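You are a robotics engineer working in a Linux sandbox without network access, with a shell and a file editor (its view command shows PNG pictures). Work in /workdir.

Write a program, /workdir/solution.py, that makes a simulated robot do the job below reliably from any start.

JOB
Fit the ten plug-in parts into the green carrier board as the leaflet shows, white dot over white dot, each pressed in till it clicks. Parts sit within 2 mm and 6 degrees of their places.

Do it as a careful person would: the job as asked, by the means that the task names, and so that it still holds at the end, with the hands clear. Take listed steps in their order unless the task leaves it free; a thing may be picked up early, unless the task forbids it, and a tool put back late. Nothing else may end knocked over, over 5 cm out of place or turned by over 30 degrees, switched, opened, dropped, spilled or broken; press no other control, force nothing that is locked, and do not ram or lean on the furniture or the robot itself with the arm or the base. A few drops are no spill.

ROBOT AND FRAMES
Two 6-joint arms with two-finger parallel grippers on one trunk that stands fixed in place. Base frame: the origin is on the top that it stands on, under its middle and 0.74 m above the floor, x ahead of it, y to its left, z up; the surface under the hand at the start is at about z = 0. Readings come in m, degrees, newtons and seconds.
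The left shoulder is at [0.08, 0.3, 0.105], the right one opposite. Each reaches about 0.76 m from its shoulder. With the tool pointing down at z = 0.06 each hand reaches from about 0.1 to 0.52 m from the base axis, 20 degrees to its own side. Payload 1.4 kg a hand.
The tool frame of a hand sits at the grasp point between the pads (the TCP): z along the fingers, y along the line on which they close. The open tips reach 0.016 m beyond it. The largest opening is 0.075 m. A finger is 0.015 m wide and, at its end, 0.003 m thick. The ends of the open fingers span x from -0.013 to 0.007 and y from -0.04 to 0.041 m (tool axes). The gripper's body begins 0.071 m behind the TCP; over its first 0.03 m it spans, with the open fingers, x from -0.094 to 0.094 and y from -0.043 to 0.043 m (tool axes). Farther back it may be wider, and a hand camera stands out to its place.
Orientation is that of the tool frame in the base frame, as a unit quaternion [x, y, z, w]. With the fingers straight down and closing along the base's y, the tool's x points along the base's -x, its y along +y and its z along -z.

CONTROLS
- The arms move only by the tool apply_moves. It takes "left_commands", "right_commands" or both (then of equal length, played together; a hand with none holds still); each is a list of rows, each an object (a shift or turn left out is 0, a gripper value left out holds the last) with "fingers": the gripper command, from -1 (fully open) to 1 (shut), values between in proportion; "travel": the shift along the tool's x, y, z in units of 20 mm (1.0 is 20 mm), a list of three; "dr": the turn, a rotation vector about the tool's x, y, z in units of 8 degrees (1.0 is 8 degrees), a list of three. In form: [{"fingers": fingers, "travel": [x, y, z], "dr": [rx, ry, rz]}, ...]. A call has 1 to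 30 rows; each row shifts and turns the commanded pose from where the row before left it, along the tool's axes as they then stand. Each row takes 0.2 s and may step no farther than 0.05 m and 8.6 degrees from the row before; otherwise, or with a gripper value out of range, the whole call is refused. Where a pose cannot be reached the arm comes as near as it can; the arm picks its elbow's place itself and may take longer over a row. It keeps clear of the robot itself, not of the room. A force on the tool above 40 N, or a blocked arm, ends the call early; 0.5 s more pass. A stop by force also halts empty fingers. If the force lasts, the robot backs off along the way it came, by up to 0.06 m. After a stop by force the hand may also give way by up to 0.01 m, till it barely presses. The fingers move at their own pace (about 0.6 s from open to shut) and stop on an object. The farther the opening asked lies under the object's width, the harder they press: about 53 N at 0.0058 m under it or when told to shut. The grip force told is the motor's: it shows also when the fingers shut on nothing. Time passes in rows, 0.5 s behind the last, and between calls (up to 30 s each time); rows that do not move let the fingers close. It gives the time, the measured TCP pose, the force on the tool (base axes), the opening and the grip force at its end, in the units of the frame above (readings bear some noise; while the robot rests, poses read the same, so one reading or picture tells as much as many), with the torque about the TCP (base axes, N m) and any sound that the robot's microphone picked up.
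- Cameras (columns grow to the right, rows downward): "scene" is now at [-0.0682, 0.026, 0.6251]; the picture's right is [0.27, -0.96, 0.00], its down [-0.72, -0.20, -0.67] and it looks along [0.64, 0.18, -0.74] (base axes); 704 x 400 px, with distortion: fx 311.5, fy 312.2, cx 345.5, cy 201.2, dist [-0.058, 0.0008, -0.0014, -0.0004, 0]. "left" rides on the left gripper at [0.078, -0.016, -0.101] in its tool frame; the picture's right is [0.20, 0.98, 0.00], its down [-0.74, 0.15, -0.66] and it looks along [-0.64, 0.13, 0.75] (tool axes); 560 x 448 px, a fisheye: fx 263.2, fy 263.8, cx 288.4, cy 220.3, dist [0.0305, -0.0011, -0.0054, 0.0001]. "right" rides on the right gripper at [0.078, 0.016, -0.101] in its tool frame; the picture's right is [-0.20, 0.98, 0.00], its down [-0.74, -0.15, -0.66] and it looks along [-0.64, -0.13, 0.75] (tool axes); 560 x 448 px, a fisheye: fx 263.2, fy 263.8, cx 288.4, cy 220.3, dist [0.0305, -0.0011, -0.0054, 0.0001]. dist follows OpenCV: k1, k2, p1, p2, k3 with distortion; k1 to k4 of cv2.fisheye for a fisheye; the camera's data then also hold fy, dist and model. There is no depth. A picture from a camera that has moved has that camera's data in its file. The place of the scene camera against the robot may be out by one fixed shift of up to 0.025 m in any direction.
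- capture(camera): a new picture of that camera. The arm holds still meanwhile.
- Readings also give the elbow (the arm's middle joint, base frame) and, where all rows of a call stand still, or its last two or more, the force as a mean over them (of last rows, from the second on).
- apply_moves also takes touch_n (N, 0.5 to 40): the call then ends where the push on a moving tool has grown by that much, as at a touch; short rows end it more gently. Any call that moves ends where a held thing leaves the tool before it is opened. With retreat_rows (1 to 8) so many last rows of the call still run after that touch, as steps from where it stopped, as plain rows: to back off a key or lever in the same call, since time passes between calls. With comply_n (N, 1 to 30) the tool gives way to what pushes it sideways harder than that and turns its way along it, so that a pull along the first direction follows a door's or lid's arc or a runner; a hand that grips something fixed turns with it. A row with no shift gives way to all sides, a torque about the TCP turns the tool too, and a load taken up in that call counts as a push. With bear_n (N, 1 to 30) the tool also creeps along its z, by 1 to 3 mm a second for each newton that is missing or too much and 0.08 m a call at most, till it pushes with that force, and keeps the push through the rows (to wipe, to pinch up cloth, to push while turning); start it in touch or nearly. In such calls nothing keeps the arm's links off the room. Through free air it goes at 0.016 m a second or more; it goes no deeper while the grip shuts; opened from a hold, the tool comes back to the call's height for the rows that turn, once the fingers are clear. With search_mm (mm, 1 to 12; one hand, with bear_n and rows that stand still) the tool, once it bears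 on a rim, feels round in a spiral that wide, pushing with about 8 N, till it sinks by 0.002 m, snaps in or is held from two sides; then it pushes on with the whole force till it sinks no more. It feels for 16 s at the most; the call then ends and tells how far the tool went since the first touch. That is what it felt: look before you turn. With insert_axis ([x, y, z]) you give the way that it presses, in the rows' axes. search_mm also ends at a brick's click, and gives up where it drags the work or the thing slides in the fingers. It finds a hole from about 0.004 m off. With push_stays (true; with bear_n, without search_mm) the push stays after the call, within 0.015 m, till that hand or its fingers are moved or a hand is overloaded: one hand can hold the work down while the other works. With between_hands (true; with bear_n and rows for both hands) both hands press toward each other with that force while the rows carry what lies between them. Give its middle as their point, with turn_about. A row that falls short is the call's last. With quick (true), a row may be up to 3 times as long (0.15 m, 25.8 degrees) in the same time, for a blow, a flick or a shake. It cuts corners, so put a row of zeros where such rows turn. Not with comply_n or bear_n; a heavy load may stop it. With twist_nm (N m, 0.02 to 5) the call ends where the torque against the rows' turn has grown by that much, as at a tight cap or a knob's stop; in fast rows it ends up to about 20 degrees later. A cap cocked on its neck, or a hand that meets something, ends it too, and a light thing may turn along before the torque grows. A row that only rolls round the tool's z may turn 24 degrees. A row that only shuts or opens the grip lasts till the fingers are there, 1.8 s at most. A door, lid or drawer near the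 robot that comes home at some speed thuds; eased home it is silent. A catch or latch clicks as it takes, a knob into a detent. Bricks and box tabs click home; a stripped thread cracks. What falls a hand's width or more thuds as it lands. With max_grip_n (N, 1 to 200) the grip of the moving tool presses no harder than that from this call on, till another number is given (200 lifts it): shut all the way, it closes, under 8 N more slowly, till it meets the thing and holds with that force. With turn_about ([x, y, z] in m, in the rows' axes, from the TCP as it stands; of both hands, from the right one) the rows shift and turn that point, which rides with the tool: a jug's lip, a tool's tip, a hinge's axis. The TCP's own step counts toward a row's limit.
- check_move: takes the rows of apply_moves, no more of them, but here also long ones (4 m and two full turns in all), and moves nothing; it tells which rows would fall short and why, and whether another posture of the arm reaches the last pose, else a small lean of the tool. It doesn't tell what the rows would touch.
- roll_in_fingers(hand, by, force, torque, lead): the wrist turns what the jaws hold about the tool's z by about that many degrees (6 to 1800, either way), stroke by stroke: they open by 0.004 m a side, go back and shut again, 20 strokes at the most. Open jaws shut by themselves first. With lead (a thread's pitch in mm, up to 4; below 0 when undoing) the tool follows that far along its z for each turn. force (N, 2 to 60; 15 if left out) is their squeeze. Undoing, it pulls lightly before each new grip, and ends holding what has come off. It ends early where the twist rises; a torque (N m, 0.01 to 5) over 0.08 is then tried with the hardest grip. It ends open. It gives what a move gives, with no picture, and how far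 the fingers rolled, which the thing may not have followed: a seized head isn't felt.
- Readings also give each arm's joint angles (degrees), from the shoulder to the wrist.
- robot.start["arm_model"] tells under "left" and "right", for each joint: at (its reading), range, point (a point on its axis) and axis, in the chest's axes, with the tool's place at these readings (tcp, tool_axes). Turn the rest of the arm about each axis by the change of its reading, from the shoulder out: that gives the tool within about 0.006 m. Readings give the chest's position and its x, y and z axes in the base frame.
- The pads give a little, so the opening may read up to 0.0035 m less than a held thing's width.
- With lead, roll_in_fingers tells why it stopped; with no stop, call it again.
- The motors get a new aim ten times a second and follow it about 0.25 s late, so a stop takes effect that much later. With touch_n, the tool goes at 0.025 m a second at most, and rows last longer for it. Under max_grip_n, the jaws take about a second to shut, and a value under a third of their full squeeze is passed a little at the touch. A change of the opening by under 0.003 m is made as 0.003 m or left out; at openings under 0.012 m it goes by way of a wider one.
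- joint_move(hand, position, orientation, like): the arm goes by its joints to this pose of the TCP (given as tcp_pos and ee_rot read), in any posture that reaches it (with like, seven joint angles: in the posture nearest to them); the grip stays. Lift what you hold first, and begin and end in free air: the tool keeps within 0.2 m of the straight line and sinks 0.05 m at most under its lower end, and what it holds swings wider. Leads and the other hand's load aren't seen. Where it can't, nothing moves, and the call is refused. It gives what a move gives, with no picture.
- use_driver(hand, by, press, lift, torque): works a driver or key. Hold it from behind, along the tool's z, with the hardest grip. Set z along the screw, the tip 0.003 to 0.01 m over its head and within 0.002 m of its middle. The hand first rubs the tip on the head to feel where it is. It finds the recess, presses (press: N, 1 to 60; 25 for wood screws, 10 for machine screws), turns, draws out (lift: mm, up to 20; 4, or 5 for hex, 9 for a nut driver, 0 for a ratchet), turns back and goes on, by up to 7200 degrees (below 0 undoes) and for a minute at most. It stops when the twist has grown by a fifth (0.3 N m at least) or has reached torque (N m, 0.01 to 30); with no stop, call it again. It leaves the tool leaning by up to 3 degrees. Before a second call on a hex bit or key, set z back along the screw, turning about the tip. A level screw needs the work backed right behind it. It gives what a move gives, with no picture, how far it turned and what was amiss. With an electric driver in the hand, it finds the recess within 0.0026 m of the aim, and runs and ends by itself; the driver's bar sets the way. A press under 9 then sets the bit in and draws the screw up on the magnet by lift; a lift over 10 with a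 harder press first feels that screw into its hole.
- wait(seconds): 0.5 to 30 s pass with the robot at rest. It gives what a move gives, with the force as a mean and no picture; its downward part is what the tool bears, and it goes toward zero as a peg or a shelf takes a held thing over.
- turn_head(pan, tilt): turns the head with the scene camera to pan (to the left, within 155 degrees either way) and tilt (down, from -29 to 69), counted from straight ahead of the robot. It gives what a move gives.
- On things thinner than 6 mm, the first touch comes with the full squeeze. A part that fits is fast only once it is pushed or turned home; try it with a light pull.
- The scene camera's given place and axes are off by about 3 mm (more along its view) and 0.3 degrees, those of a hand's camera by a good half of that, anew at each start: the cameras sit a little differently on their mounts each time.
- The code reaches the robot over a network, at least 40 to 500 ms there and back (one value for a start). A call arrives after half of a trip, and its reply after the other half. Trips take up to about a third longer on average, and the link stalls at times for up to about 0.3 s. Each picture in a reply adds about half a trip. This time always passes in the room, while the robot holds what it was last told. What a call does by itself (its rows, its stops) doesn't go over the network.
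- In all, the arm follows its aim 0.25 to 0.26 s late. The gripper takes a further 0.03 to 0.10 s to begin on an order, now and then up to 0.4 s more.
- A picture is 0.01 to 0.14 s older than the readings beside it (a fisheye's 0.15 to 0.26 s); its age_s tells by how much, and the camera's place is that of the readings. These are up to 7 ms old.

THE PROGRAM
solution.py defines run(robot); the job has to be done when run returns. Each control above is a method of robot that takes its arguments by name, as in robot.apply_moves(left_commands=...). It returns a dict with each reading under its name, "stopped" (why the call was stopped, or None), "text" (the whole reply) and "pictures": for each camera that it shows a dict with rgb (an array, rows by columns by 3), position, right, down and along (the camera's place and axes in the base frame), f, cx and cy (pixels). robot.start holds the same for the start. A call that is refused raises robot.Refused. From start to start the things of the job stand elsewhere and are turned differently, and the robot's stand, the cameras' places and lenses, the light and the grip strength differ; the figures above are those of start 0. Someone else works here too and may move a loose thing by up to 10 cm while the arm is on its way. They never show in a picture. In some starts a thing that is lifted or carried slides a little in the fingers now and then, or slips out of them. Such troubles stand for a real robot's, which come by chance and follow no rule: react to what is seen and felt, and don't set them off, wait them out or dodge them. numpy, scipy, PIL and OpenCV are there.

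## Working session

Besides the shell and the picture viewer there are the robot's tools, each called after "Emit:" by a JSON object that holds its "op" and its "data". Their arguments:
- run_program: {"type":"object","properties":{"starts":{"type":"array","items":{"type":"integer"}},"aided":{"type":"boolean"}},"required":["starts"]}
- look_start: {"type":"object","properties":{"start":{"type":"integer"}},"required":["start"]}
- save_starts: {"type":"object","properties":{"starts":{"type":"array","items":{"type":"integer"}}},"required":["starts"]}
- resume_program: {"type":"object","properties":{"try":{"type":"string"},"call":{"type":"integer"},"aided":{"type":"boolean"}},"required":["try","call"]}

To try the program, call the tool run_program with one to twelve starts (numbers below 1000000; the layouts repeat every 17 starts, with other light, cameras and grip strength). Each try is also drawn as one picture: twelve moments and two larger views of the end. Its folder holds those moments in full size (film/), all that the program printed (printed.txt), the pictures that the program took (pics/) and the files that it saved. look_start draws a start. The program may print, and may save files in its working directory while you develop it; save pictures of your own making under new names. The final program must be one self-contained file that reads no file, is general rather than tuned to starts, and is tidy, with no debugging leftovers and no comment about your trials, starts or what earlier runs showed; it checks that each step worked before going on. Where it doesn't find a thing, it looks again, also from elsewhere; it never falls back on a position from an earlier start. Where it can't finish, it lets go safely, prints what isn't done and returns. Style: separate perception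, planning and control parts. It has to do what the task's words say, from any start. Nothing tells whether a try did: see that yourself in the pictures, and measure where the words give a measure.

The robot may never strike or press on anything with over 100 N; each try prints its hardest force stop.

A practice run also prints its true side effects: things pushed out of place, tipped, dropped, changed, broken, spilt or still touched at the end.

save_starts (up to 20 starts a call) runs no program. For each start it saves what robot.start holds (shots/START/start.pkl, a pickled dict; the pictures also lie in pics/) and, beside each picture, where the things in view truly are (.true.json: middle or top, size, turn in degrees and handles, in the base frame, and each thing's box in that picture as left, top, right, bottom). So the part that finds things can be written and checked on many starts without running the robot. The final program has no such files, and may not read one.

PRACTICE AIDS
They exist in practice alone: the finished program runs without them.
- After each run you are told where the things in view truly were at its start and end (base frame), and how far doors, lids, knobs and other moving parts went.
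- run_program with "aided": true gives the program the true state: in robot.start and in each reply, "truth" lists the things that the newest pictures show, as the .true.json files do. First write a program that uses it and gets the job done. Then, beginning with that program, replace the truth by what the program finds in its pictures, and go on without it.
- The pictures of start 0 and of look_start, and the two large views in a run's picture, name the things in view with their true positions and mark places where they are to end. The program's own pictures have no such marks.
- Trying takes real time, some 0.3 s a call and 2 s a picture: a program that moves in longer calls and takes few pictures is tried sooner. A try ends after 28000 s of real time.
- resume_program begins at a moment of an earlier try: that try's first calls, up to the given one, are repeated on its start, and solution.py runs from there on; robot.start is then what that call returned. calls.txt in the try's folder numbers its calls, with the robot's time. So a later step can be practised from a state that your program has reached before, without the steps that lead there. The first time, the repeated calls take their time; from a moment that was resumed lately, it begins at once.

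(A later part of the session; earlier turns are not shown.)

```bash
cd /workdir && cat src/d_views.py src/d_z_finding.py
```

```text
Fit = namedtuple("Fit", "pose agreement information")
NO_FIT = Fit(None, 0.0, None)


def belief(pose, axes, shifts_mm, turns_deg):
    """The information matrix for a pose's twist, from its spreads along and about some axes."""
    turn = np.kron(np.eye(2), axes[:3, :3].T @ pose[:3, :3])
    return turn.T @ np.diag(np.r_[np.multiply(shifts_mm, MM), rad(turns_deg)] ** -2.0) @ turn


class View:
    """A picture with the place of its camera, the pixels that may be used and what is known to stand in it."""

    def __init__(self, picture, camera, usable, props=()):
        self.picture, self.camera, self.usable, self.props = picture, camera, usable, list(props)
        self._grounds = {}
        self.light = self._table_colour()

    def _meet(self, rays, height):
        rays = rays @ self.camera[:3, :3].T
        return place_of(self.camera) + rays * (height - self.camera[Z, 3]) / np.minimum(rays[..., Z:], -1e-3)

    def point_at(self, pixel, height):
        return self._meet(self.picture.rays(pixel), height)

    def ground(self, height=0.0, step=1):
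        """For each pixel, the point of a level plane that it shows."""
        if (height, step) not in self._grounds:
            self._grounds[height, step] = self._meet(self.picture.ray_table(1)[::step, ::step], height)
        return self._grounds[height, step]

    def _table_colour(self):
        """The commonest light, warm colour in the work area."""
        chosen = self.usable[::3, ::3] & in_work_area(self.ground(step=3))
        colours = self.picture.rgb[::3, ::3][chosen if chosen.sum() > 200 else self.usable[::3, ::3]]
        warmth = np.log((colours[:, :2] + 0.02) / (colours[:, 1:] + 0.02))
        warm = (np.abs(warmth - (0.12, 0.22)) < (0.17, 0.16)).all(1) & (colours[:, 1] > 0.2)
        return np.median(colours[warm] if warm.sum() > 50 else colours, 0)

    @cached_property
    def contrast(self):
        """For each pixel, its colour as a multiple of the table's colour round about."""
        smooth, table = blur(self.picture.rgb, 0.7) + 0.02, self.light + 0.02
        for tint, darkest, sigma in ((0.16, 0.35, 6), (0.1, 0.7, 3)):
            weight = (table_like(smooth / table, tint, darkest) & self.usable).astype(np.float32)
            weight = cv2.erode(weight, np.ones((3, 3)))[::4, ::4, None].repeat(3, -1)
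            known = blur(smooth[::4, ::4] * weight, sigma) + 1e-3 * (self.light + 0.02)
            table = cv2.resize(known / (blur(weight, sigma) + 1e-3), self.picture.size)
        return smooth / table

    @cached_property
    def bare(self):
        """Which pixels show the bare table."""
        return table_like(self.contrast, 0.13, 0.55) & self.usable

    def pixels(self, points):
        return self.picture.project(carry(inv(self.camera), points))

    def sees(self, points):
        """Which of the points fall on usable pixels."""
        local = carry(inv(self.camera), points)
        pixels = np.round(self.picture.project(local)).astype(int)
        inside = (local[..., 2] > 0.01) & ((pixels >= 0) & (pixels < self.picture.size)).all(-1)
        pixels[~inside] = 0
        return inside & self.usable[pixels[..., 1], pixels[..., 0]]

    def shows_bare(self, point, hidden):
        """Whether the table is plainly empty where a thing should be."""
        if not self.sees(point[None])[0] or norm(point - place_of(self.camera)) > 2.2 * self.camera[Z, 3]:
            return False
        col, row = self.pixels(point).round().astype(int)
        return (self.bare & ~hidden)[max(row - 2, 0):row + 3, max(col - 2, 0):col + 3].all()

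    def draw(self, model, pose, others=(), fine=2, margin=12):
        """A drawing of the model, with all else that is known, in a window round it; None if it is out of sight."""
        back = inv(self.camera)
        window = self.picture.window(carry(back @ pose, model.outline), margin)
        if min(window[2] - window[0], window[3] - window[1]) < margin + 4:
            return None
        items = [(m, back @ p) for m, p in [(model, pose), *others, *self.props]]
        return Drawing(self.picture, items, window, fine)

    def misfit(self, model, pose, others, window):
        """How much of a window a drawing leaves unexplained, whatever the faces' colours."""
        back = inv(self.camera)
        drawing = Drawing(self.picture, [(m, back @ p) for m, p in [(model, pose), *others, *self.props]], window)
        usable = self.usable[drawing.pixels]
        drawn = drawing.paint(drawing.seen_colours(usable, drawing.expected * self.light, 3), LENS_BLUR)
        error = np.sqrt(self.picture.rgb[drawing.pixels] / self.light) - np.sqrt(drawn / self.light)
        return np.log1p((error ** 2).sum(-1) / 0.12 ** 2)[usable].sum()

    def fit(self, model, pose, prior, sigmas, others=(), riders=()):
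        """Pulls a model onto the picture, coarse to fine. The prior holds it to where it began; riders move with it."""
        anchor, back = pose, inv(self.camera)
        for sigma in sigmas:
            company = [*others, *((rider, pose @ place) for rider, place in riders)]
            drawing = self.draw(model, pose, company, fine=1 if sigma > 2.2 else 2 if sigma > 0.8 else 3)
            if drawing is None:
                return NO_FIT
            usable, colours = self.usable[drawing.pixels], drawing.expected * self.light
            if sigma < 2:
                colours = drawing.seen_colours(usable, colours, 3)
            match = Match(drawing, 0, back @ pose, colours, usable, sigma)
            if match.count < 20:
                return NO_FIT
            for _ in range(12):
                information, pull = match.normal_equations(back @ pose)
                step = np.linalg.solve(information + prior, pull - prior @ twist_between(anchor, pose))
                pose = nudge(pose, step)
                if norm(step[:3]) < 0.02 * MM:
                    break
        return Fit(pose, match.agreement(back @ pose), information)


def table_like(contrast, tint, darkest):
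    logs = np.log(contrast)
    return ((np.hypot(logs[..., 0] - logs[..., 1], logs[..., 2] - logs[..., 1]) < tint)
            & (contrast[..., 1] > darkest) & (contrast[..., 1] < 1.6))


def in_work_area(points):
    return (points[..., 0] > -0.02) & (points[..., 0] < 0.62) & (np.abs(points[..., 1]) < 0.7)


def hand_view(data, arm, joints, opening):
    picture, tool, opening = Picture(data), arm.true_pose(joints), round(max(opening, 0) / MM, 1)
    bulk = Drawing(picture, [(gripper_bulk(round(opening)), inv(arm.mount))], (0, 0, *picture.size), 1)
    return View(picture, tool @ arm.mount, picture.valid & ~grow(bulk.cover(0) > 0, 3), [(finger_model(opening), tool)])


def fit_fingers(view, others):
    """Where the camera sits on the gripper, going by the fingers in its picture."""
    (model, tool), = view.props
    fit = View(view.picture, view.camera, view.usable).fit(
        model, tool, belief(tool, tool, [2] * 3, [0.03] * 3), (3, 2, 1.2, 0.8), others)
    return NO_FIT if fit.pose is None else fit._replace(pose=inv(fit.pose) @ view.camera)


def fit_board(view, guess, doubt, others=(), riders=()):
    """The board in a hand's view, if it lies within doubt (m) of the guess."""
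    model, loose = board_model(), belief(guess, guess, [30] * 3, [6] * 3)
    if doubt > 0.008:
        steps = np.arange(-int(doubt / 0.014), int(doubt / 0.014) + 1) * 0.014
        best = NO_FIT
        for x, y in sorted(itertools.product(steps, steps), key=norm):
            best = max(best, view.fit(model, shift(x, y, 0) @ guess, loose, (9, 6, 4, 2.5), others, riders), key=agreement_of)
            if best.agreement > 0.72:
                break
        guess = best.pose
    fit = NO_FIT if guess is None else view.fit(model, guess, loose, (4, 2.5, 1.9, 1.5, 1, 1), others, riders)
    return fit if fit.agreement > 0.62 else NO_FIT


def facing_camera(view, point):
    """A frame with its z along the line of sight to a point."""
    along = unit(point - place_of(view.camera))
    right = unit(np.cross(view.camera[:3, Y], along))
    return frame(np.array([right, np.cross(along, right), along]).T)


def fit_held(view, model, tool, held, others=()):
    """A held part's pose in the tool's frame. One picture can't tell its distance well, so that is kept, like its turn."""
    pose = tool @ held
    sight = facing_camera(view, place_of(pose))
    prior = belief(pose, sight, (2, 2, 0.05), [np.inf] * 3) + belief(pose, tool, [np.inf, 0.5, np.inf], [0.05] * 3)
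    window = view.picture.window(carry(inv(view.camera) @ pose, model.outline), 16)
    way = unit(np.cross(sight[:3, Z], tool[:3, Y]))
    fits = [view.fit(model, shift(*way * slid * MM) @ pose, prior, (1.9, 1.2, 0.7), others) for slid in (0, -2.5, 2.5, -5, 5)]
    fits = [fit for fit in fits if fit.agreement > 0.3]
    best = min(fits, default=NO_FIT, key=lambda fit: view.misfit(model, fit.pose, others, window)
               * (1 + 10 * gap_between(pose, fit.pose)[0]))
    fit_held.all = [(round(float(twist_between(pose, f.pose)[:3] @ pose[:3, :3].T @ way * 1000), 1), round(f.agreement, 2), round(view.misfit(model, f.pose, others, window))) for f in fits]  # DEBUG
    return NO_FIT if best.pose is None else best._replace(pose=inv(tool) @ best.pose)


class Imprint:
    """How a held part looks between the fingers. It tells whether the part has slid since."""

    REACH = 8

    def __init__(self, view, model, pose):
        drawing = view.draw(model, pose, margin=self.REACH + 1)
        self.pixels, self.mask = drawing.pixels, ~grow(drawing.cover(0) < 0.5, 2) & view.usable[drawing.pixels]
        self.pattern = self._pattern(view)[self.REACH:-self.REACH, self.REACH:-self.REACH]

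    def _pattern(self, view):
        return band_pass(view.picture.rgb[self.pixels], self.mask, 0.8, flatten=1) * self.mask[..., None]

    def matches(self, view):
        _, likeness, _, at = cv2.minMaxLoc(cv2.matchTemplate(self._pattern(view), self.pattern, cv2.TM_CCOEFF_NORMED))
        self.last = round(likeness, 2), at[0] - self.REACH, at[1] - self.REACH  # DEBUG
        return likeness > 0.5 and norm(np.subtract(at, self.REACH)) < 1.5


def agreement_of(fit):
    return fit.agreement


class Calibration:
    """Finds the board's place and the arms' errors together, from the hands' views of the board."""

    BOARD_SPREAD = np.r_[0.02, 0.02, rad(0.5)]
    ARM_SPREAD = np.r_[[15 * MM] * 3, rad([2.5] * 6), [1.0 * MM] * 3, rad([0.15] * 3)]
    READING_SPREAD = 3 * MM       # of the TCP's place in the posture that an arm starts in

    def __init__(self, start_joints, board):
        self.start_joints, self.first_board, self.board = start_joints, board, board
        self.sightings = {arm: [] for arm in start_joints}
        self.spread = np.r_[self.BOARD_SPREAD, np.tile(self.ARM_SPREAD, len(start_joints))]
        self.state = np.zeros(len(self.spread))

    def add(self, arm, joints, board_in_camera):
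        self.sightings[arm].append((joints, inv(board_in_camera)))
        self.solve()

    def solve(self):
        self.state = least_squares(self._errors, self.state, x_scale=self.spread, loss="soft_l1", max_nfev=10).x
        self._errors(self.state)

    def _errors(self, state):
        self.board = nudge(self.first_board, np.r_[state[:2], 0, 0, 0, state[2]])
        errors = [state / self.spread]
        for (arm, start), values in zip(self.start_joints.items(), np.split(state[3:], len(self.start_joints))):
            arm.base_error, arm.joint_errors, arm.tool_error = shift(*values[:3]), values[3:9], nudge(np.eye(4), values[9:])
            errors.append(place_of(arm.true_pose(start) - arm.read_pose(start)) / self.READING_SPREAD)
            if self.sightings[arm]:
                joints, cameras = map(np.array, zip(*self.sightings[arm]))
                twists = twist_between(arm.true_pose(joints), self.board @ cameras @ inv(arm.mount))
                errors.append((twists / np.r_[[0.7 * MM] * 3, [rad(0.2)] * 3]).ravel())
        return np.concatenate(errors)
# =============================================================================
# PERCEPTION: finding the board, the leaflet and the parts
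# =============================================================================

Sighting = namedtuple("Sighting", "kind pose score")
LEAFLET_WIDTH, LEAFLET_LEAN = 0.42, rad(27)


def find_board(view):
    """The board in a scene view, wherever and however it lies."""
    tint, ground = view.picture.rgb / view.light, view.ground(BOARD_HEIGHT)
    green = (tint[..., 1] > 1.6 * tint[..., 0]) & (tint[..., 1] > 1.2 * tint[..., 2]) & in_work_area(ground) & view.usable
    count, labels, stats, _ = cv2.connectedComponentsWithStats(grow(green, 2).astype(np.uint8))
    best = NO_FIT
    for label in 1 + np.argsort(-stats[1:, cv2.CC_STAT_AREA])[:3]:
        middle, size, angle = cv2.minAreaRect(ground[green & (labels == label)][:, :2].astype(np.float32))
        if not 0.1 < max(size) < 0.3:
            continue
        turns = sorted(rad(angle + np.arange(0, 360, 90)), key=np.sin)
        for turn, (x, y) in itertools.product(turns, sorted(itertools.product((0, -0.015, 0.015), repeat=2), key=norm)):
            guess = spin(Z, turn, (middle[0] + x, middle[1] + y, BOARD_HEIGHT))
            fit = view.fit(board_model(), guess, belief(guess, guess, [30, 30, 15], [0.5, 0.5, 8]), (4, 3, 2, 1, 0.6))
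            best = max(best, fit, key=agreement_of)
            if best.agreement > 0.75:
                return best
    return best if best.agreement > 0.6 else NO_FIT


def find_leaflet(views):
    """The leaflet's frame, at the middle of its lower edge, where paper meets table; None if it isn't seen."""
    cell, best, best_score = 0.004, None, 0.4
    ahead, across = np.meshgrid(np.arange(0.25, 0.66, cell), np.arange(-0.8, 0.8, cell), indexing="ij")
    papers = []
    for view in views:
        tint = (blur(view.picture.rgb, 0.7) + 0.02) / (view.light + 0.02)
        papers.append(np.clip(np.log(tint[..., 2] / tint[..., 0]) / 0.14, 0, 1) * (tint[..., 1] > 0.6))
    for yaw in rad(np.arange(-30, 31, 1.5)):
        points = carry(spin(Z, yaw), np.stack([ahead, across, 0 * ahead], -1))
        seen = [view.sees(points).astype(np.float32) for view in views]
        paper = sum(s * cv2.remap(p, view.pixels(points).astype(np.float32), None, cv2.INTER_LINEAR)
                    for view, p, s in zip(views, papers, seen))

        def strip(width, rows, cols=0):
            mean = [cv2.blur(image, (round(width / cell), 3)) for image in (paper, sum(seen))]
            return np.roll((mean[0] + 0.05) / (mean[1] + 0.1), (-rows, -round(cols / cell)), (0, 1))

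        beyond = LEAFLET_WIDTH / 2 + 0.02
        score = strip(LEAFLET_WIDTH, 2) - strip(LEAFLET_WIDTH, -2) - 0.15 * (strip(0.03, 2, beyond) + strip(0.03, 2, -beyond))
        score[~in_work_area(points)] = 0
        at = np.unravel_index(score[3:-3].argmax(), score[3:-3].shape)
        if score[3:-3][at] > best_score:
            best, best_score = spin(Z, yaw, points[3:-3][at]) @ spin(Y, LEAFLET_LEAN), score[3:-3][at]
    return best


def outline_mask(view, blocks=(), rods=()):
    """The pixels that some blocks and rods cover."""
    mask, back = np.zeros(view.usable.shape, np.uint8), inv(view.camera)
    cube = np.array([p for p in itertools.product((-1, -0.5, 0, 0.5, 1), repeat=3) if 1 in np.abs(p)])
    for pose, half in blocks:
        points = carry(back, np.maximum(carry(pose, cube * half), (-np.inf, -np.inf, 0)))
        points = points[points[:, Z] > 0.25 * norm(points, axis=1)]
        if len(points) > 2:
            cv2.fillConvexPoly(mask, cv2.convexHull(view.picture.project(points).round().astype(np.int32)), 1)
    for a, b, radius in rods:
        for point in carry(back, span(a, b, 0.015)):
            if point[Z] > max(0.4 * norm(point), 0.12):
                size = view.picture.focal[0] * radius / (norm(point) if view.picture.fisheye else point[Z])
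                cv2.circle(mask, tuple(int(v) for v in view.picture.project(point)), int(size), 1, -1)
    return mask > 0


class Blob:
    """A patch that isn't table, to be explained by one of the parts."""

    SLIDE = 8

    def __init__(self, view, mask, open_ground):
        self.view, self.mask = view, mask
        self.middle = view.ground(0.01)[mask].mean(0)
        self.pixel_size = norm(self.middle - place_of(view.camera)) / view.picture.focal[0]
        self.whole = open_ground[grow(mask, 2)].mean() > 0.97
        self._open = np.pad(open_ground.astype(np.float32), self.SLIDE)
        seen = (np.sqrt(view.contrast) - 1) * (grow(mask, 3) & open_ground)[..., None]
        self._seen = np.pad(seen.astype(np.float32), ((self.SLIDE,) * 2,) * 2 + ((0, 0),))
        self._energy = (seen ** 2).sum()

    def explain(self, kind, pose, slide=True):
        """The share of the patch's contrast that a part explains, slid to where it does so best."""
        model, view = part_model(kind), self.view
        window = view.picture.window(carry(inv(view.camera) @ pose, model.outline), 3)
        left, top, right, bottom = window
        if min(right - left, bottom - top) < 4:
            return Sighting(kind, pose, -1.0)
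        drawing = Drawing(view.picture, [(model, inv(view.camera) @ pose)], window, 1 + (self.pixel_size > 1.2 * MM or not slide))
        drawn = np.sqrt(drawing.paint(drawing.expected, 1.2)) - 1
        area = np.s_[top:bottom + 2 * self.SLIDE, left:right + 2 * self.SLIDE]
        gain = (2 * cv2.matchTemplate(self._seen[area], drawn, cv2.TM_CCORR)
                - cv2.matchTemplate(self._open[area], (drawn ** 2).sum(-1), cv2.TM_CCORR))
        row, col = np.unravel_index(gain.argmax(), gain.shape) if slide else (self.SLIDE, self.SLIDE)
        middle = carry(pose, model.middle)
        moved = view.point_at(view.pixels(middle) + (col - self.SLIDE, row - self.SLIDE), middle[Z])
        return Sighting(kind, shift(*(moved - middle)) @ pose, gain[row, col] / self._energy)

    def sightings(self, kind, face, yaws):
        return sorted((self.explain(kind, spin(Z, yaw, (*self.middle[:2], 0)) @ face) for yaw in yaws), key=lambda s: -s.score)

    def recall(self, kind, pose):
        """A part that rests as it was seen to, where the patch is."""
        model = part_model(kind)
        offset = (self.middle - carry(pose, model.middle))[:2]
        return self.explain(kind, shift(*offset, -carry(pose, model.outline)[:, Z].min()) @ pose)

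    def recognise(self, kinds, tumbled=False):
        """The likeliest parts and poses, best first."""
        ways = [(kind, face) for kind in kinds for face in resting_faces(kind)[:6 if tumbled else 1 + (kind in PLUGS)]]
        ways.sort(key=lambda way: -self.sightings(*way, rad(np.arange(0, 360, 51.5)))[0].score)
        found = [s for way in ways[:3] for s in self.sightings(*way, rad(np.arange(0, 360, 15)))]
        return sorted(found, key=lambda s: -s.score)

    def pinpoint(self, sightings, others, expected=()):
        """The best of some sightings once each has been fitted closely. The expected ones are always among them."""
        rivals, results = list(expected), []
        for sighting in sightings:
            if sighting.score > sightings[0].score - 0.2 and all(differ(sighting, rival) for rival in rivals):
                rivals.append(sighting)
        for kind, pose, _ in rivals[:5]:
            prior = belief(pose, np.eye(4), [10, 10, 1.5], [0.1, 0.1, 10])
            fit = self.view.fit(part_model(kind), pose, prior, (3, 2, 1.2, 0.7), others)
            if fit.pose is not None:
                score = (fit.agreement + self.explain(kind, fit.pose, slide=False).score) / 2
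                score -= 10 * max(abs(fit.pose[Z, 3] - pose[Z, 3]) - 0.004, 0)
                results.append(Sighting(kind, along_sight(fit.pose, place_of(self.view.camera), shift(*place_of(pose))), score))
        self.results = sorted(results, key=lambda s: -s.score)  # DEBUG
        return max(results, key=lambda s: s.score, default=sightings[0]._replace(score=0.0))


def differ(a, b):
    """Whether two sightings would look unlike each other."""
    alike = a.pose @ spin(Z, np.linspace(0, 2 * np.pi, SYMMETRY[a.kind], endpoint=False))
    return a.kind != b.kind or norm(twist_between(alike, b.pose)[:, 3:], axis=1).min() > rad(35)


def find_blobs(view, hidden):
    """The patches of a part's size on the table, outside the hidden pixels."""
    ground, camera = view.ground(0.01), place_of(view.camera)
    open_ground = view.usable & ~hidden & in_work_area(ground) & (norm(ground - camera, axis=-1) < 2.2 * camera[Z])
    count, labels, stats, centres = cv2.connectedComponentsWithStats((open_ground & ~view.bare).astype(np.uint8))
    blobs = []
    for label in range(1, count):
        pixel_size = norm(view.point_at(centres[label], 0.01) - place_of(view.camera)) / view.picture.focal[0]
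        area, extent = stats[label, cv2.CC_STAT_AREA] * pixel_size ** 2, stats[label, 2:4].max() * pixel_size
        if area > 90 * MM ** 2 and extent < 0.11:
            border = grow(labels == label, 2) & (labels != label)
            if view.bare[border].mean() > 0.4 and in_work_area(ground[border]).all():
                blobs.append(Blob(view, labels == label, open_ground))
    return blobs
```

```bash
cd /workdir && cat src/e_room.py src/e_z_plans.py
```

```text
# =============================================================================
# PLANNING: what stands where, and how far a hand stays from it
# =============================================================================

Block = namedtuple("Block", "pose half")     # an oriented box: its middle's frame and half its size
Clearance = namedtuple("Clearance", "things robot table")
FAR = 0.05                                   # clearances beyond this are all alike
LINK_RADIUS = 0.045


def block(pose, low, high):
    return Block(pose @ shift(*np.add(low, high) / 2), np.subtract(high, low) / 2)


ROBOT_RODS = [((0.06, y, 0), (0.06, y, 0.10), 0.048) for y in (-0.3, 0.3)] + [((-0.03, 0, 0), (-0.03, 0, 0.06), 0.072)]
MAST = ((-0.03, 0, 0.07), (-0.09, 0, 0.6), 0.04)
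ROBOT_BLOCKS = [block(shift(0.06, y + step, 0), (-0.037, -0.034, -0.1), (0.037, 0.034, 0.009))
                for y in (-0.3, 0.3) for step in (-0.07, 0.07)]


class Part:
    """A loose part. It is doubtful while it has been seen only in part and from afar."""

    def __init__(self):
        self.kind = self.pose = self.model = None
        self.pixel_size, self.doubtful, self.setbacks = np.inf, True, 0
        self.bad_holds, self.awkward_holds = set(), set()    # those that can't be had, and those that have failed

    def see(self, kind, pose, pixel_size=np.inf, doubtful=False):
        if kind == "buzzer" and pose[Z, Z] > 0.99:
            pose = pose @ spin(Z, -heading(pose))
        self.kind, self.pose, self.model = kind, pose, part_model(kind)
        self.pixel_size, self.doubtful = pixel_size, doubtful
        return self

    @property
    def middle(self):
        return carry(self.pose, self.model.middle)


class World:
    """All that is known of the work area."""

    def __init__(self, board, leaflet):
        self.board, self.leaflet = board, leaflet
        self.loose, self.seated, self.false_spots = [], set(), []

    def seat(self, place):
        return self.board @ seat_on_board(place)

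    def riders(self):
        """The seated parts, with their poses on the board."""
        return [(part_model(PLACES[place].kind), seat_on_board(place)) for place in self.seated]

    def fixtures(self):
        return [(board_model(), self.board)] + [(model, self.board @ pose) for model, pose in self.riders()]

    def fixed_blocks(self):
        blocks = [block(self.board, solid.low, solid.high) for solid in board_model().solids[:2]]
        blocks += [block(pose, model.low, model.high) for model, pose in self.fixtures()[1:]]
        return blocks + [block(self.leaflet, (-0.004, -0.215, 0), (0.15, 0.215, 0.305))]

    def blocks(self, but=None, free_place=None):
        """Boxes round everything but one part and the socket that it goes to."""
        blocks = [block(part.pose, part.model.low, part.model.high) for part in self.loose
                  if part is not but and not part.doubtful]
        for place in set(range(len(PLACES))) - self.seated - {free_place}:
            outline = part_model(PLACES[place].kind).high[:2] + SOCKET_WALL * MM
            blocks.append(block(self.seat(place), (*-outline, 0), (*outline, SOCKET_HEIGHT * MM)))
        return blocks + self.fixed_blocks()


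@lru_cache(64)
def gripper_points(opening):
    """Points on the gripper, in the tool's frame (opening in mm)."""
    points = []
    for z in (16.3, 11, 5, -3, -12, -26, -40, -55):
        back, front, outer = (np.interp(-z, (-16.3, 12, 55), v) for v in ((-6.6, -33, -98), (6.6, 13, 22), (3, 8, 26)))
        for x, side, y in itertools.product(span(back, front, 8 if z > -10 else 22), (-1, 1), (0, outer)):
            points.append((x, side * (opening / 2 + (y if x > -50 else y / 2)), z))
    points += itertools.product(span(-95, 28, 35), span(-47, 47, 35), (-70, -100))
    return np.array(points) * MM


def hand_points(arm, opening):
    housing = np.array(list(itertools.product((-14, 0, 14), (-14, 14), (-24, 0)))) * MM
    return np.vstack([gripper_points(2 * round(opening / 2 / MM)), carry(arm.mount, housing),
                      span(place_of(arm.mount), (0, 0, -0.13), 0.025)])


def arm_rods(arm, joints):
    shoulder, elbow, wrist, roll, tool = map(place_of, arm.true_links(joints))
    return [(shoulder, elbow, LINK_RADIUS), (elbow, wrist, 0.06), (wrist, roll, 0.06), (roll, (roll + 2 * tool) / 3, 0.09)]


def distance_to_blocks(points, blocks):
    """Each point's distance to the nearest block; below 0 inside one."""
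    flat = points.reshape(-1, 3)
    (x, y, z), nearest = flat.T.copy(), np.full(len(flat), 1.0)
    for pose, half in blocks:
        middle, reach = place_of(pose), np.abs(pose[:3, :3]) @ half + FAR + LINK_RADIUS * (half[Z] > 0.1)
        near = np.flatnonzero((np.abs(x - middle[X]) < reach[X]) & (np.abs(y - middle[Y]) < reach[Y])
                              & (z < middle[Z] + reach[Z]))
        outside = np.abs((flat[near] - middle) @ pose[:3, :3]) - half
        nearest[near] = np.minimum(nearest[near], norm(np.maximum(outside, 0), axis=1) + np.minimum(outside.max(1), 0))
    return nearest.reshape(points.shape[:-1])


def distance_to_rod(points, a, b, radius):
    offset, length = points - a, np.subtract(b, a)
    along = np.clip((offset * length).sum(-1) / (length ** 2).sum(-1), 0, 1)
    return norm(offset - along[..., None] * length, axis=-1) - radius


class Room:
    """What one arm has to keep clear of."""

    def __init__(self, arm, blocks, other_arm):
        self.arm, self.blocks, self.rods = arm, blocks, [*ROBOT_RODS, MAST, *other_arm]

    def clearance(self, joints, opening, load=np.zeros((0, 3))):
        """How far the arm stays from things, the robot's body and the table, at each of some joint angles."""
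        shoulder, elbow, wrist, roll, tool = self.arm.true_links(joints)
        hand = carry(tool, np.vstack([load, hand_points(self.arm, opening)]))
        motors = np.concatenate([place_of(wrist)[:, None], carry(roll, [(0, 0, 0), (0, 0, 0.045)])], 1)
        points = np.concatenate([hand, motors], 1)
        radii = np.r_[np.zeros(hand.shape[1]), [LINK_RADIUS] * motors.shape[1]]
        rods = self.rods + [(place_of(shoulder)[:, None], place_of(elbow)[:, None], 0.04)]
        body = [distance_to_rod(points[:, ::-2], *rod) - radii[::-2] for rod in rods]
        body += [distance_to_blocks(hand, ROBOT_BLOCKS)]
        return Clearance(np.minimum((distance_to_blocks(points, self.blocks) - radii).min(1), FAR),
                         np.minimum(np.concatenate(body, 1).min(1), FAR), hand[..., Z].min(1))
# =============================================================================
# PLANNING: holds, regrasps and routes
# =============================================================================

Hold = namedtuple("Hold", "tool width plugs cost")   # the tool's pose in the part's frame; fit to plug it in?
Step = namedtuple("Step", "hand number hold grasp target final")

APPROACH = 0.032                  # the straight way down to a part, a socket or the table
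FINGER_ROOM = 0.008               # by how much the jaws open beyond a part's width, at the least
PITCH_RANGE = rad([-35.5, 48.5])  # beyond it the gripper would come too near the table
TURNING_PITCH = rad(38.5)
HALF_TIP = 0.0066


def holds_along(closing, approach, tip, width, plugs, cost):
    """A hold with the camera on either side."""
    return [Hold(frame(np.array([np.cross(y, approach), y, approach]).T, tip - TIP * approach), width * MM, plugs, cost)
            for y in (closing, -closing)]


@lru_cache(None)
def holds_of(kind):
    """The ways to take a part: from above as it stands, and from its sides, to move it or to turn it over."""
    model, axes, holds = part_model(kind), np.eye(3), []
    for angle, width, height, plugs in TOP_GRIPS[kind]:
        closing = spin(Z, rad(angle))[:3, X]
        for lean in rad([0, -18, 18]):
            tip = UP * (height * MM + HALF_TIP * abs(np.sin(lean)))
            approach = np.sin(lean) * np.cross(closing, UP) - np.cos(lean) * UP
            holds += holds_along(closing, approach, tip, width, plugs and not lean, 2 * abs(lean) + 0.3 * (not plugs))
    for axis, width, middle in SIDE_GRIPS[kind]:
        faces = [sign * axes[other] for other in range(3) if other != axis for sign in (1, -1)]
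        for up, lean in itertools.product(faces, [0, -rad(18), rad(18), -TURNING_PITCH, TURNING_PITCH]):
            if up[Z] > 0 and abs(lean) < TURNING_PITCH:
                continue
            approach = np.sin(lean) * np.cross(axes[axis], up) - np.cos(lean) * up
            tip = np.multiply(middle, MM) + 0.004 * approach
            for face in (face for face in faces if -face @ approach > 0.5):
                floor = min(face @ model.low, face @ model.high) + HALF_TIP * norm(np.cross(face, approach))
                tip += face * max(0, floor + 0.002 - face @ tip)
            holds += holds_along(axes[axis], approach, tip, width, False, 3.5 * lean ** 2)
    return holds


def eased(tool):
    """Tool poses with their pitch brought into its range, about the fingertips."""
    pitch = pitch_of(tool)
    return tool @ spin(Y, pitch - np.clip(pitch, *PITCH_RANGE), (0, 0, TIP)) @ shift(0, 0, -TIP)


def shortfall(value, wanted):
    return np.maximum(1 - value / wanted, 0)


def canted(tool, width, side):
    """A tool pose that leans sideways as far as a part of this width allows."""
    angle = np.arcsin(min(0.005 / width, 0.22))
    lowest = carry(tool, (0, 0, TIP))[Z] - HALF_TIP * abs(tool[Z, X])
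    rise = (width / 2 + FINGER_ROOM) * np.sin(angle) - (lowest - 0.001) * (lowest < 0.006)
    return raised(tool @ spin(X, side * angle, (0, 0, TIP)) @ shift(0, 0, -TIP), rise)


def usable(tools):
    """Which tool poses close about level and come from above."""
    return (np.abs(tools[:, Z, Y]) < 0.25) & (np.abs(pitch_of(tools) - PITCH_RANGE.mean()) < rad(55))


def hold_costs(room, hold, tools, spare=0.0):
    """How awkward each of some tool poses is; infinite where it can't be had with room to spare."""
    costs, able = np.full(len(tools), np.inf), np.flatnonzero(usable(tools))
    tools = eased(tools[able])
    joints = room.arm.joints_for(tools)
    margin = np.minimum(limit_margin(joints), limit_margin(room.arm.joints_for(raised(tools, APPROACH))) + rad(2))
    reached = margin > rad(2.5) + 12 * spare
    if reached.any():
        free = room.clearance(joints[reached], hold.width + FINGER_ROOM)
        reach = norm(place_of(tools[reached])[:, :2] - room.arm.foot[:2], axis=1)
        cost = (hold.cost + shortfall(margin[reached], rad(15)) + 3 * shortfall(free.things, 0.02) ** 2
                + 3 * shortfall(free.robot, 0.04) ** 2 + 10 * np.maximum(np.abs(reach - 0.3) - 0.1, 0))
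        clear = (np.minimum(free.things, free.robot) > 0.002 + spare) & (free.table > -0.001)
        costs[able[reached]] = np.where(clear, cost, np.inf)
    return costs


class Journey:
    """The best way for a part into its socket: at once, or set down and taken anew on the way."""

    REGRASP_COST = 2.5

    def __init__(self, world, part, place, rooms):
        self.world, self.part, self.rooms = world, part, rooms
        self.options = [(name, number, hold) for name in rooms for number, hold in enumerate(holds_of(part.kind))]
        self.seats = world.seat(place) @ spin(Z, np.linspace(0, 2 * np.pi, SYMMETRY[part.kind], endpoint=False))
        self.plugging = self._costs(self.seats)
        self.plugging[[not hold.plugs for _, _, hold in self.options]] = np.inf

    def _costs(self, poses, spare=0.0):
        return np.array([hold_costs(self.rooms[name], hold, poses @ hold.tool, spare) for name, _, hold in self.options])

    def _spots(self):
        """Free places on the table between the arms' feet."""
        grid = itertools.product(np.arange(0.12, 0.45, 0.04), np.arange(-0.32, 0.33, 0.04), [0.004])
        spots = np.array([(*self.part.middle[:2], 0.004)] + list(grid))
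        free = distance_to_blocks(spots, self.world.blocks(self.part) + ROBOT_BLOCKS)
        spots = spots[free > norm(self.part.model.high[:2]) + 0.018]
        return spots[spread_out(spots, 24)]

    @cached_property
    def _detours(self):
        """For each option: the cost of going on by way of the table, and where to set the part down."""
        kind, spots = self.part.kind, self._spots()
        faces = [face for face in resting_faces(kind) if face[Z, Z] > 0.9 or self.part.pose[Z, Z] < -0.5
                 or face[Z, :3] @ self.part.pose[Z, :3] > 0.8]
        rests = np.array([spin(Z, yaw, (*spot[:2], 0)) @ face
                          for face in faces for spot in spots for yaw in rad(np.arange(0, 360, 30))])
        costs = self._costs(rests, spare=0.008) + 0.5 * norm(place_of(rests) - self.part.middle, axis=1)
        to_go = self.plugging.min(1)
        for _ in range(4):
            onward = costs + (costs + to_go[:, None]).min(0) + self.REGRASP_COST
            to_go = np.minimum(to_go, onward.min(1))
        return onward.min(1), rests[onward.argmin(1)]

    def _taking(self, name, number, hold):
        """The cost and the tool's pose for taking the part where it is."""
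        tool = self.part.pose @ hold.tool
        if (name, number) in self.part.bad_holds or not usable(tool[None])[0]:
            return np.inf, tool
        tools = np.array([eased(tool)] + [canted(eased(tool), hold.width, side) for side in (-1, 1)])
        costs = hold_costs(self.rooms[name], hold, tools) + (0, 3, 3) + 1.5 * ((name, number) in self.part.awkward_holds)
        return costs.min(), tools[costs.argmin()]

    def next_step(self, favour=None):
        """The hold to take now and where it leads, or None. A favoured step is kept if it is nearly as good."""
        taking, grasps = zip(*(self._taking(*option) for option in self.options))
        taking = np.array(taking) - [0.3 * (favour is not None and favour[:2] == option[:2]) for option in self.options]
        direct = self.plugging.min(1)
        if (taking + direct).min() < self.REGRASP_COST + 1:
            detour, rests = np.full(len(direct), np.inf), None
        else:
            detour, rests = self._detours
        total = taking + np.minimum(direct, detour)
        best = total.argmin()
        self.cost = total[best]  # DEBUG
        if not np.isfinite(total[best]):
            return None
        final = direct[best] <= detour[best]
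        return Step(*self.options[best], grasps[best], self.seats[self.plugging[best].argmin()] if final else rests[best], final)


def spread_out(points, count):
    """The indices of some points that lie far apart, beginning with the first."""
    chosen, distance = [], np.full(len(points), np.inf)
    for _ in range(min(count, len(points))):
        chosen.append(distance.argmax())
        distance = np.minimum(distance, norm(points - points[chosen[-1]], axis=1))
    return chosen


def lifted(arm, joints, height):
    """Joint angles with the tool at least so high; it leans outward where the wrist can't keep it as it is."""
    tool = arm.true_pose(joints)
    rise = max(height - tool[Z, 3], 0)
    higher = arm.joints_for(raised(tool, rise))
    if limit_margin(higher) < rad(-5):
        higher = joints - (0, rise / max(norm(place_of(tool)[:2] - arm.foot[:2]), 0.15), 0, 0, 0, 0)
    return within_limits(higher, min(rad(2), max(limit_margin(joints), 0)))


def route(room, start, goal, opening, load=np.zeros((0, 3)), margin=0.016):
    """Joint angles that lead low and clear from one posture to another, or None."""
    arm, best, best_slack = room.arm, None, 0.004 - margin
    base = max(arm.true_pose(np.array([start, goal]))[:, Z, 3])
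    for rise, reach in itertools.product((0, 0.015, 0.035, 0.06), (None, 0.34, 0.26, 0.19)):
        height = min(base, 0.12) + rise
        ends = [lifted(arm, q, height) for q in (start, goal)]
        ways = [arm.posture(q[0], reach, height, q[5]) for q in (start, goal)] if reach else []
        stops = [start, ends[0], *ways, ends[1], goal]
        path = np.vstack([start] + [span(a, b, rad(4))[1:] for a, b in zip(stops, stops[1:]) if norm(a - b) > 1e-3])
        free = room.clearance(path, opening, load)
        free = np.minimum(np.minimum(free.things, free.robot), free.table - 0.012)
        way = np.r_[0, np.cumsum(norm(np.diff(place_of(arm.true_pose(path)), axis=0), axis=1))]
        wanted = np.minimum(np.minimum(free[0] + 0.25 * way, free[-1] + 0.25 * (way[-1] - way)) - 0.002, margin)
        slack = (free - wanted).min()
        if slack >= 0:
            return path[1:]
        if slack > best_slack and free[1:-1].min(initial=FAR) > 0.003:
            best, best_slack = path[1:], slack
    return best


def viewpoints(room, target, distance, margin):
    """Joint angles at which a hand's camera has a point well in view from about some distance, the best first."""
    arm = room.arm
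    ways = itertools.product(rad(np.arange(0, 360, 30)), rad([-35, -18, 0, 22]), rad([8, 22]), (1, 1.25, 1.6, 2.1))
    tools, costs = [], []
    for yaw, pitch, ahead, factor in ways:
        tool = tool_at(target, yaw, pitch)
        tools.append(tool @ shift(*(factor * distance * np.array([np.sin(ahead), 0, -np.cos(ahead)]) - place_of(arm.mount))))
        costs.append(factor + 0.5 * abs(pitch))
    joints, costs = arm.joints_for(np.array(tools)), np.array(costs)
    joints, costs = (values[limit_margin(joints) > rad(4)] for values in (joints, costs))
    if not len(joints):
        return joints, costs
    free = room.clearance(joints, FULL_OPENING)
    order = [i for i in costs.argsort() if min(free.things[i], free.robot[i], free.table[i] - 0.025) > margin]
    return joints[order], costs[order]


class SocketSearch:
    """Where to lower a plug next, going by the spots at which it has stayed on the socket's rim."""

    STEP, CAPTURE = 0.0002, 0.0008

    def __init__(self):
        self.grid = np.moveaxis(np.mgrid[-15:16, -15:16], 0, -1) * self.STEP
        self.misses = []

    def next_offset(self):
        chance = (1 + (norm(self.grid, axis=-1) / self.CAPTURE) ** 2) ** -2
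        for miss in self.misses:
            chance *= 1 - 0.8 * np.exp(-(norm(self.grid - miss, axis=-1) / self.CAPTURE) ** 4)
        return self.grid.reshape(-1, 2)[blur(chance, 0.0006 / self.STEP).argmax()]
```

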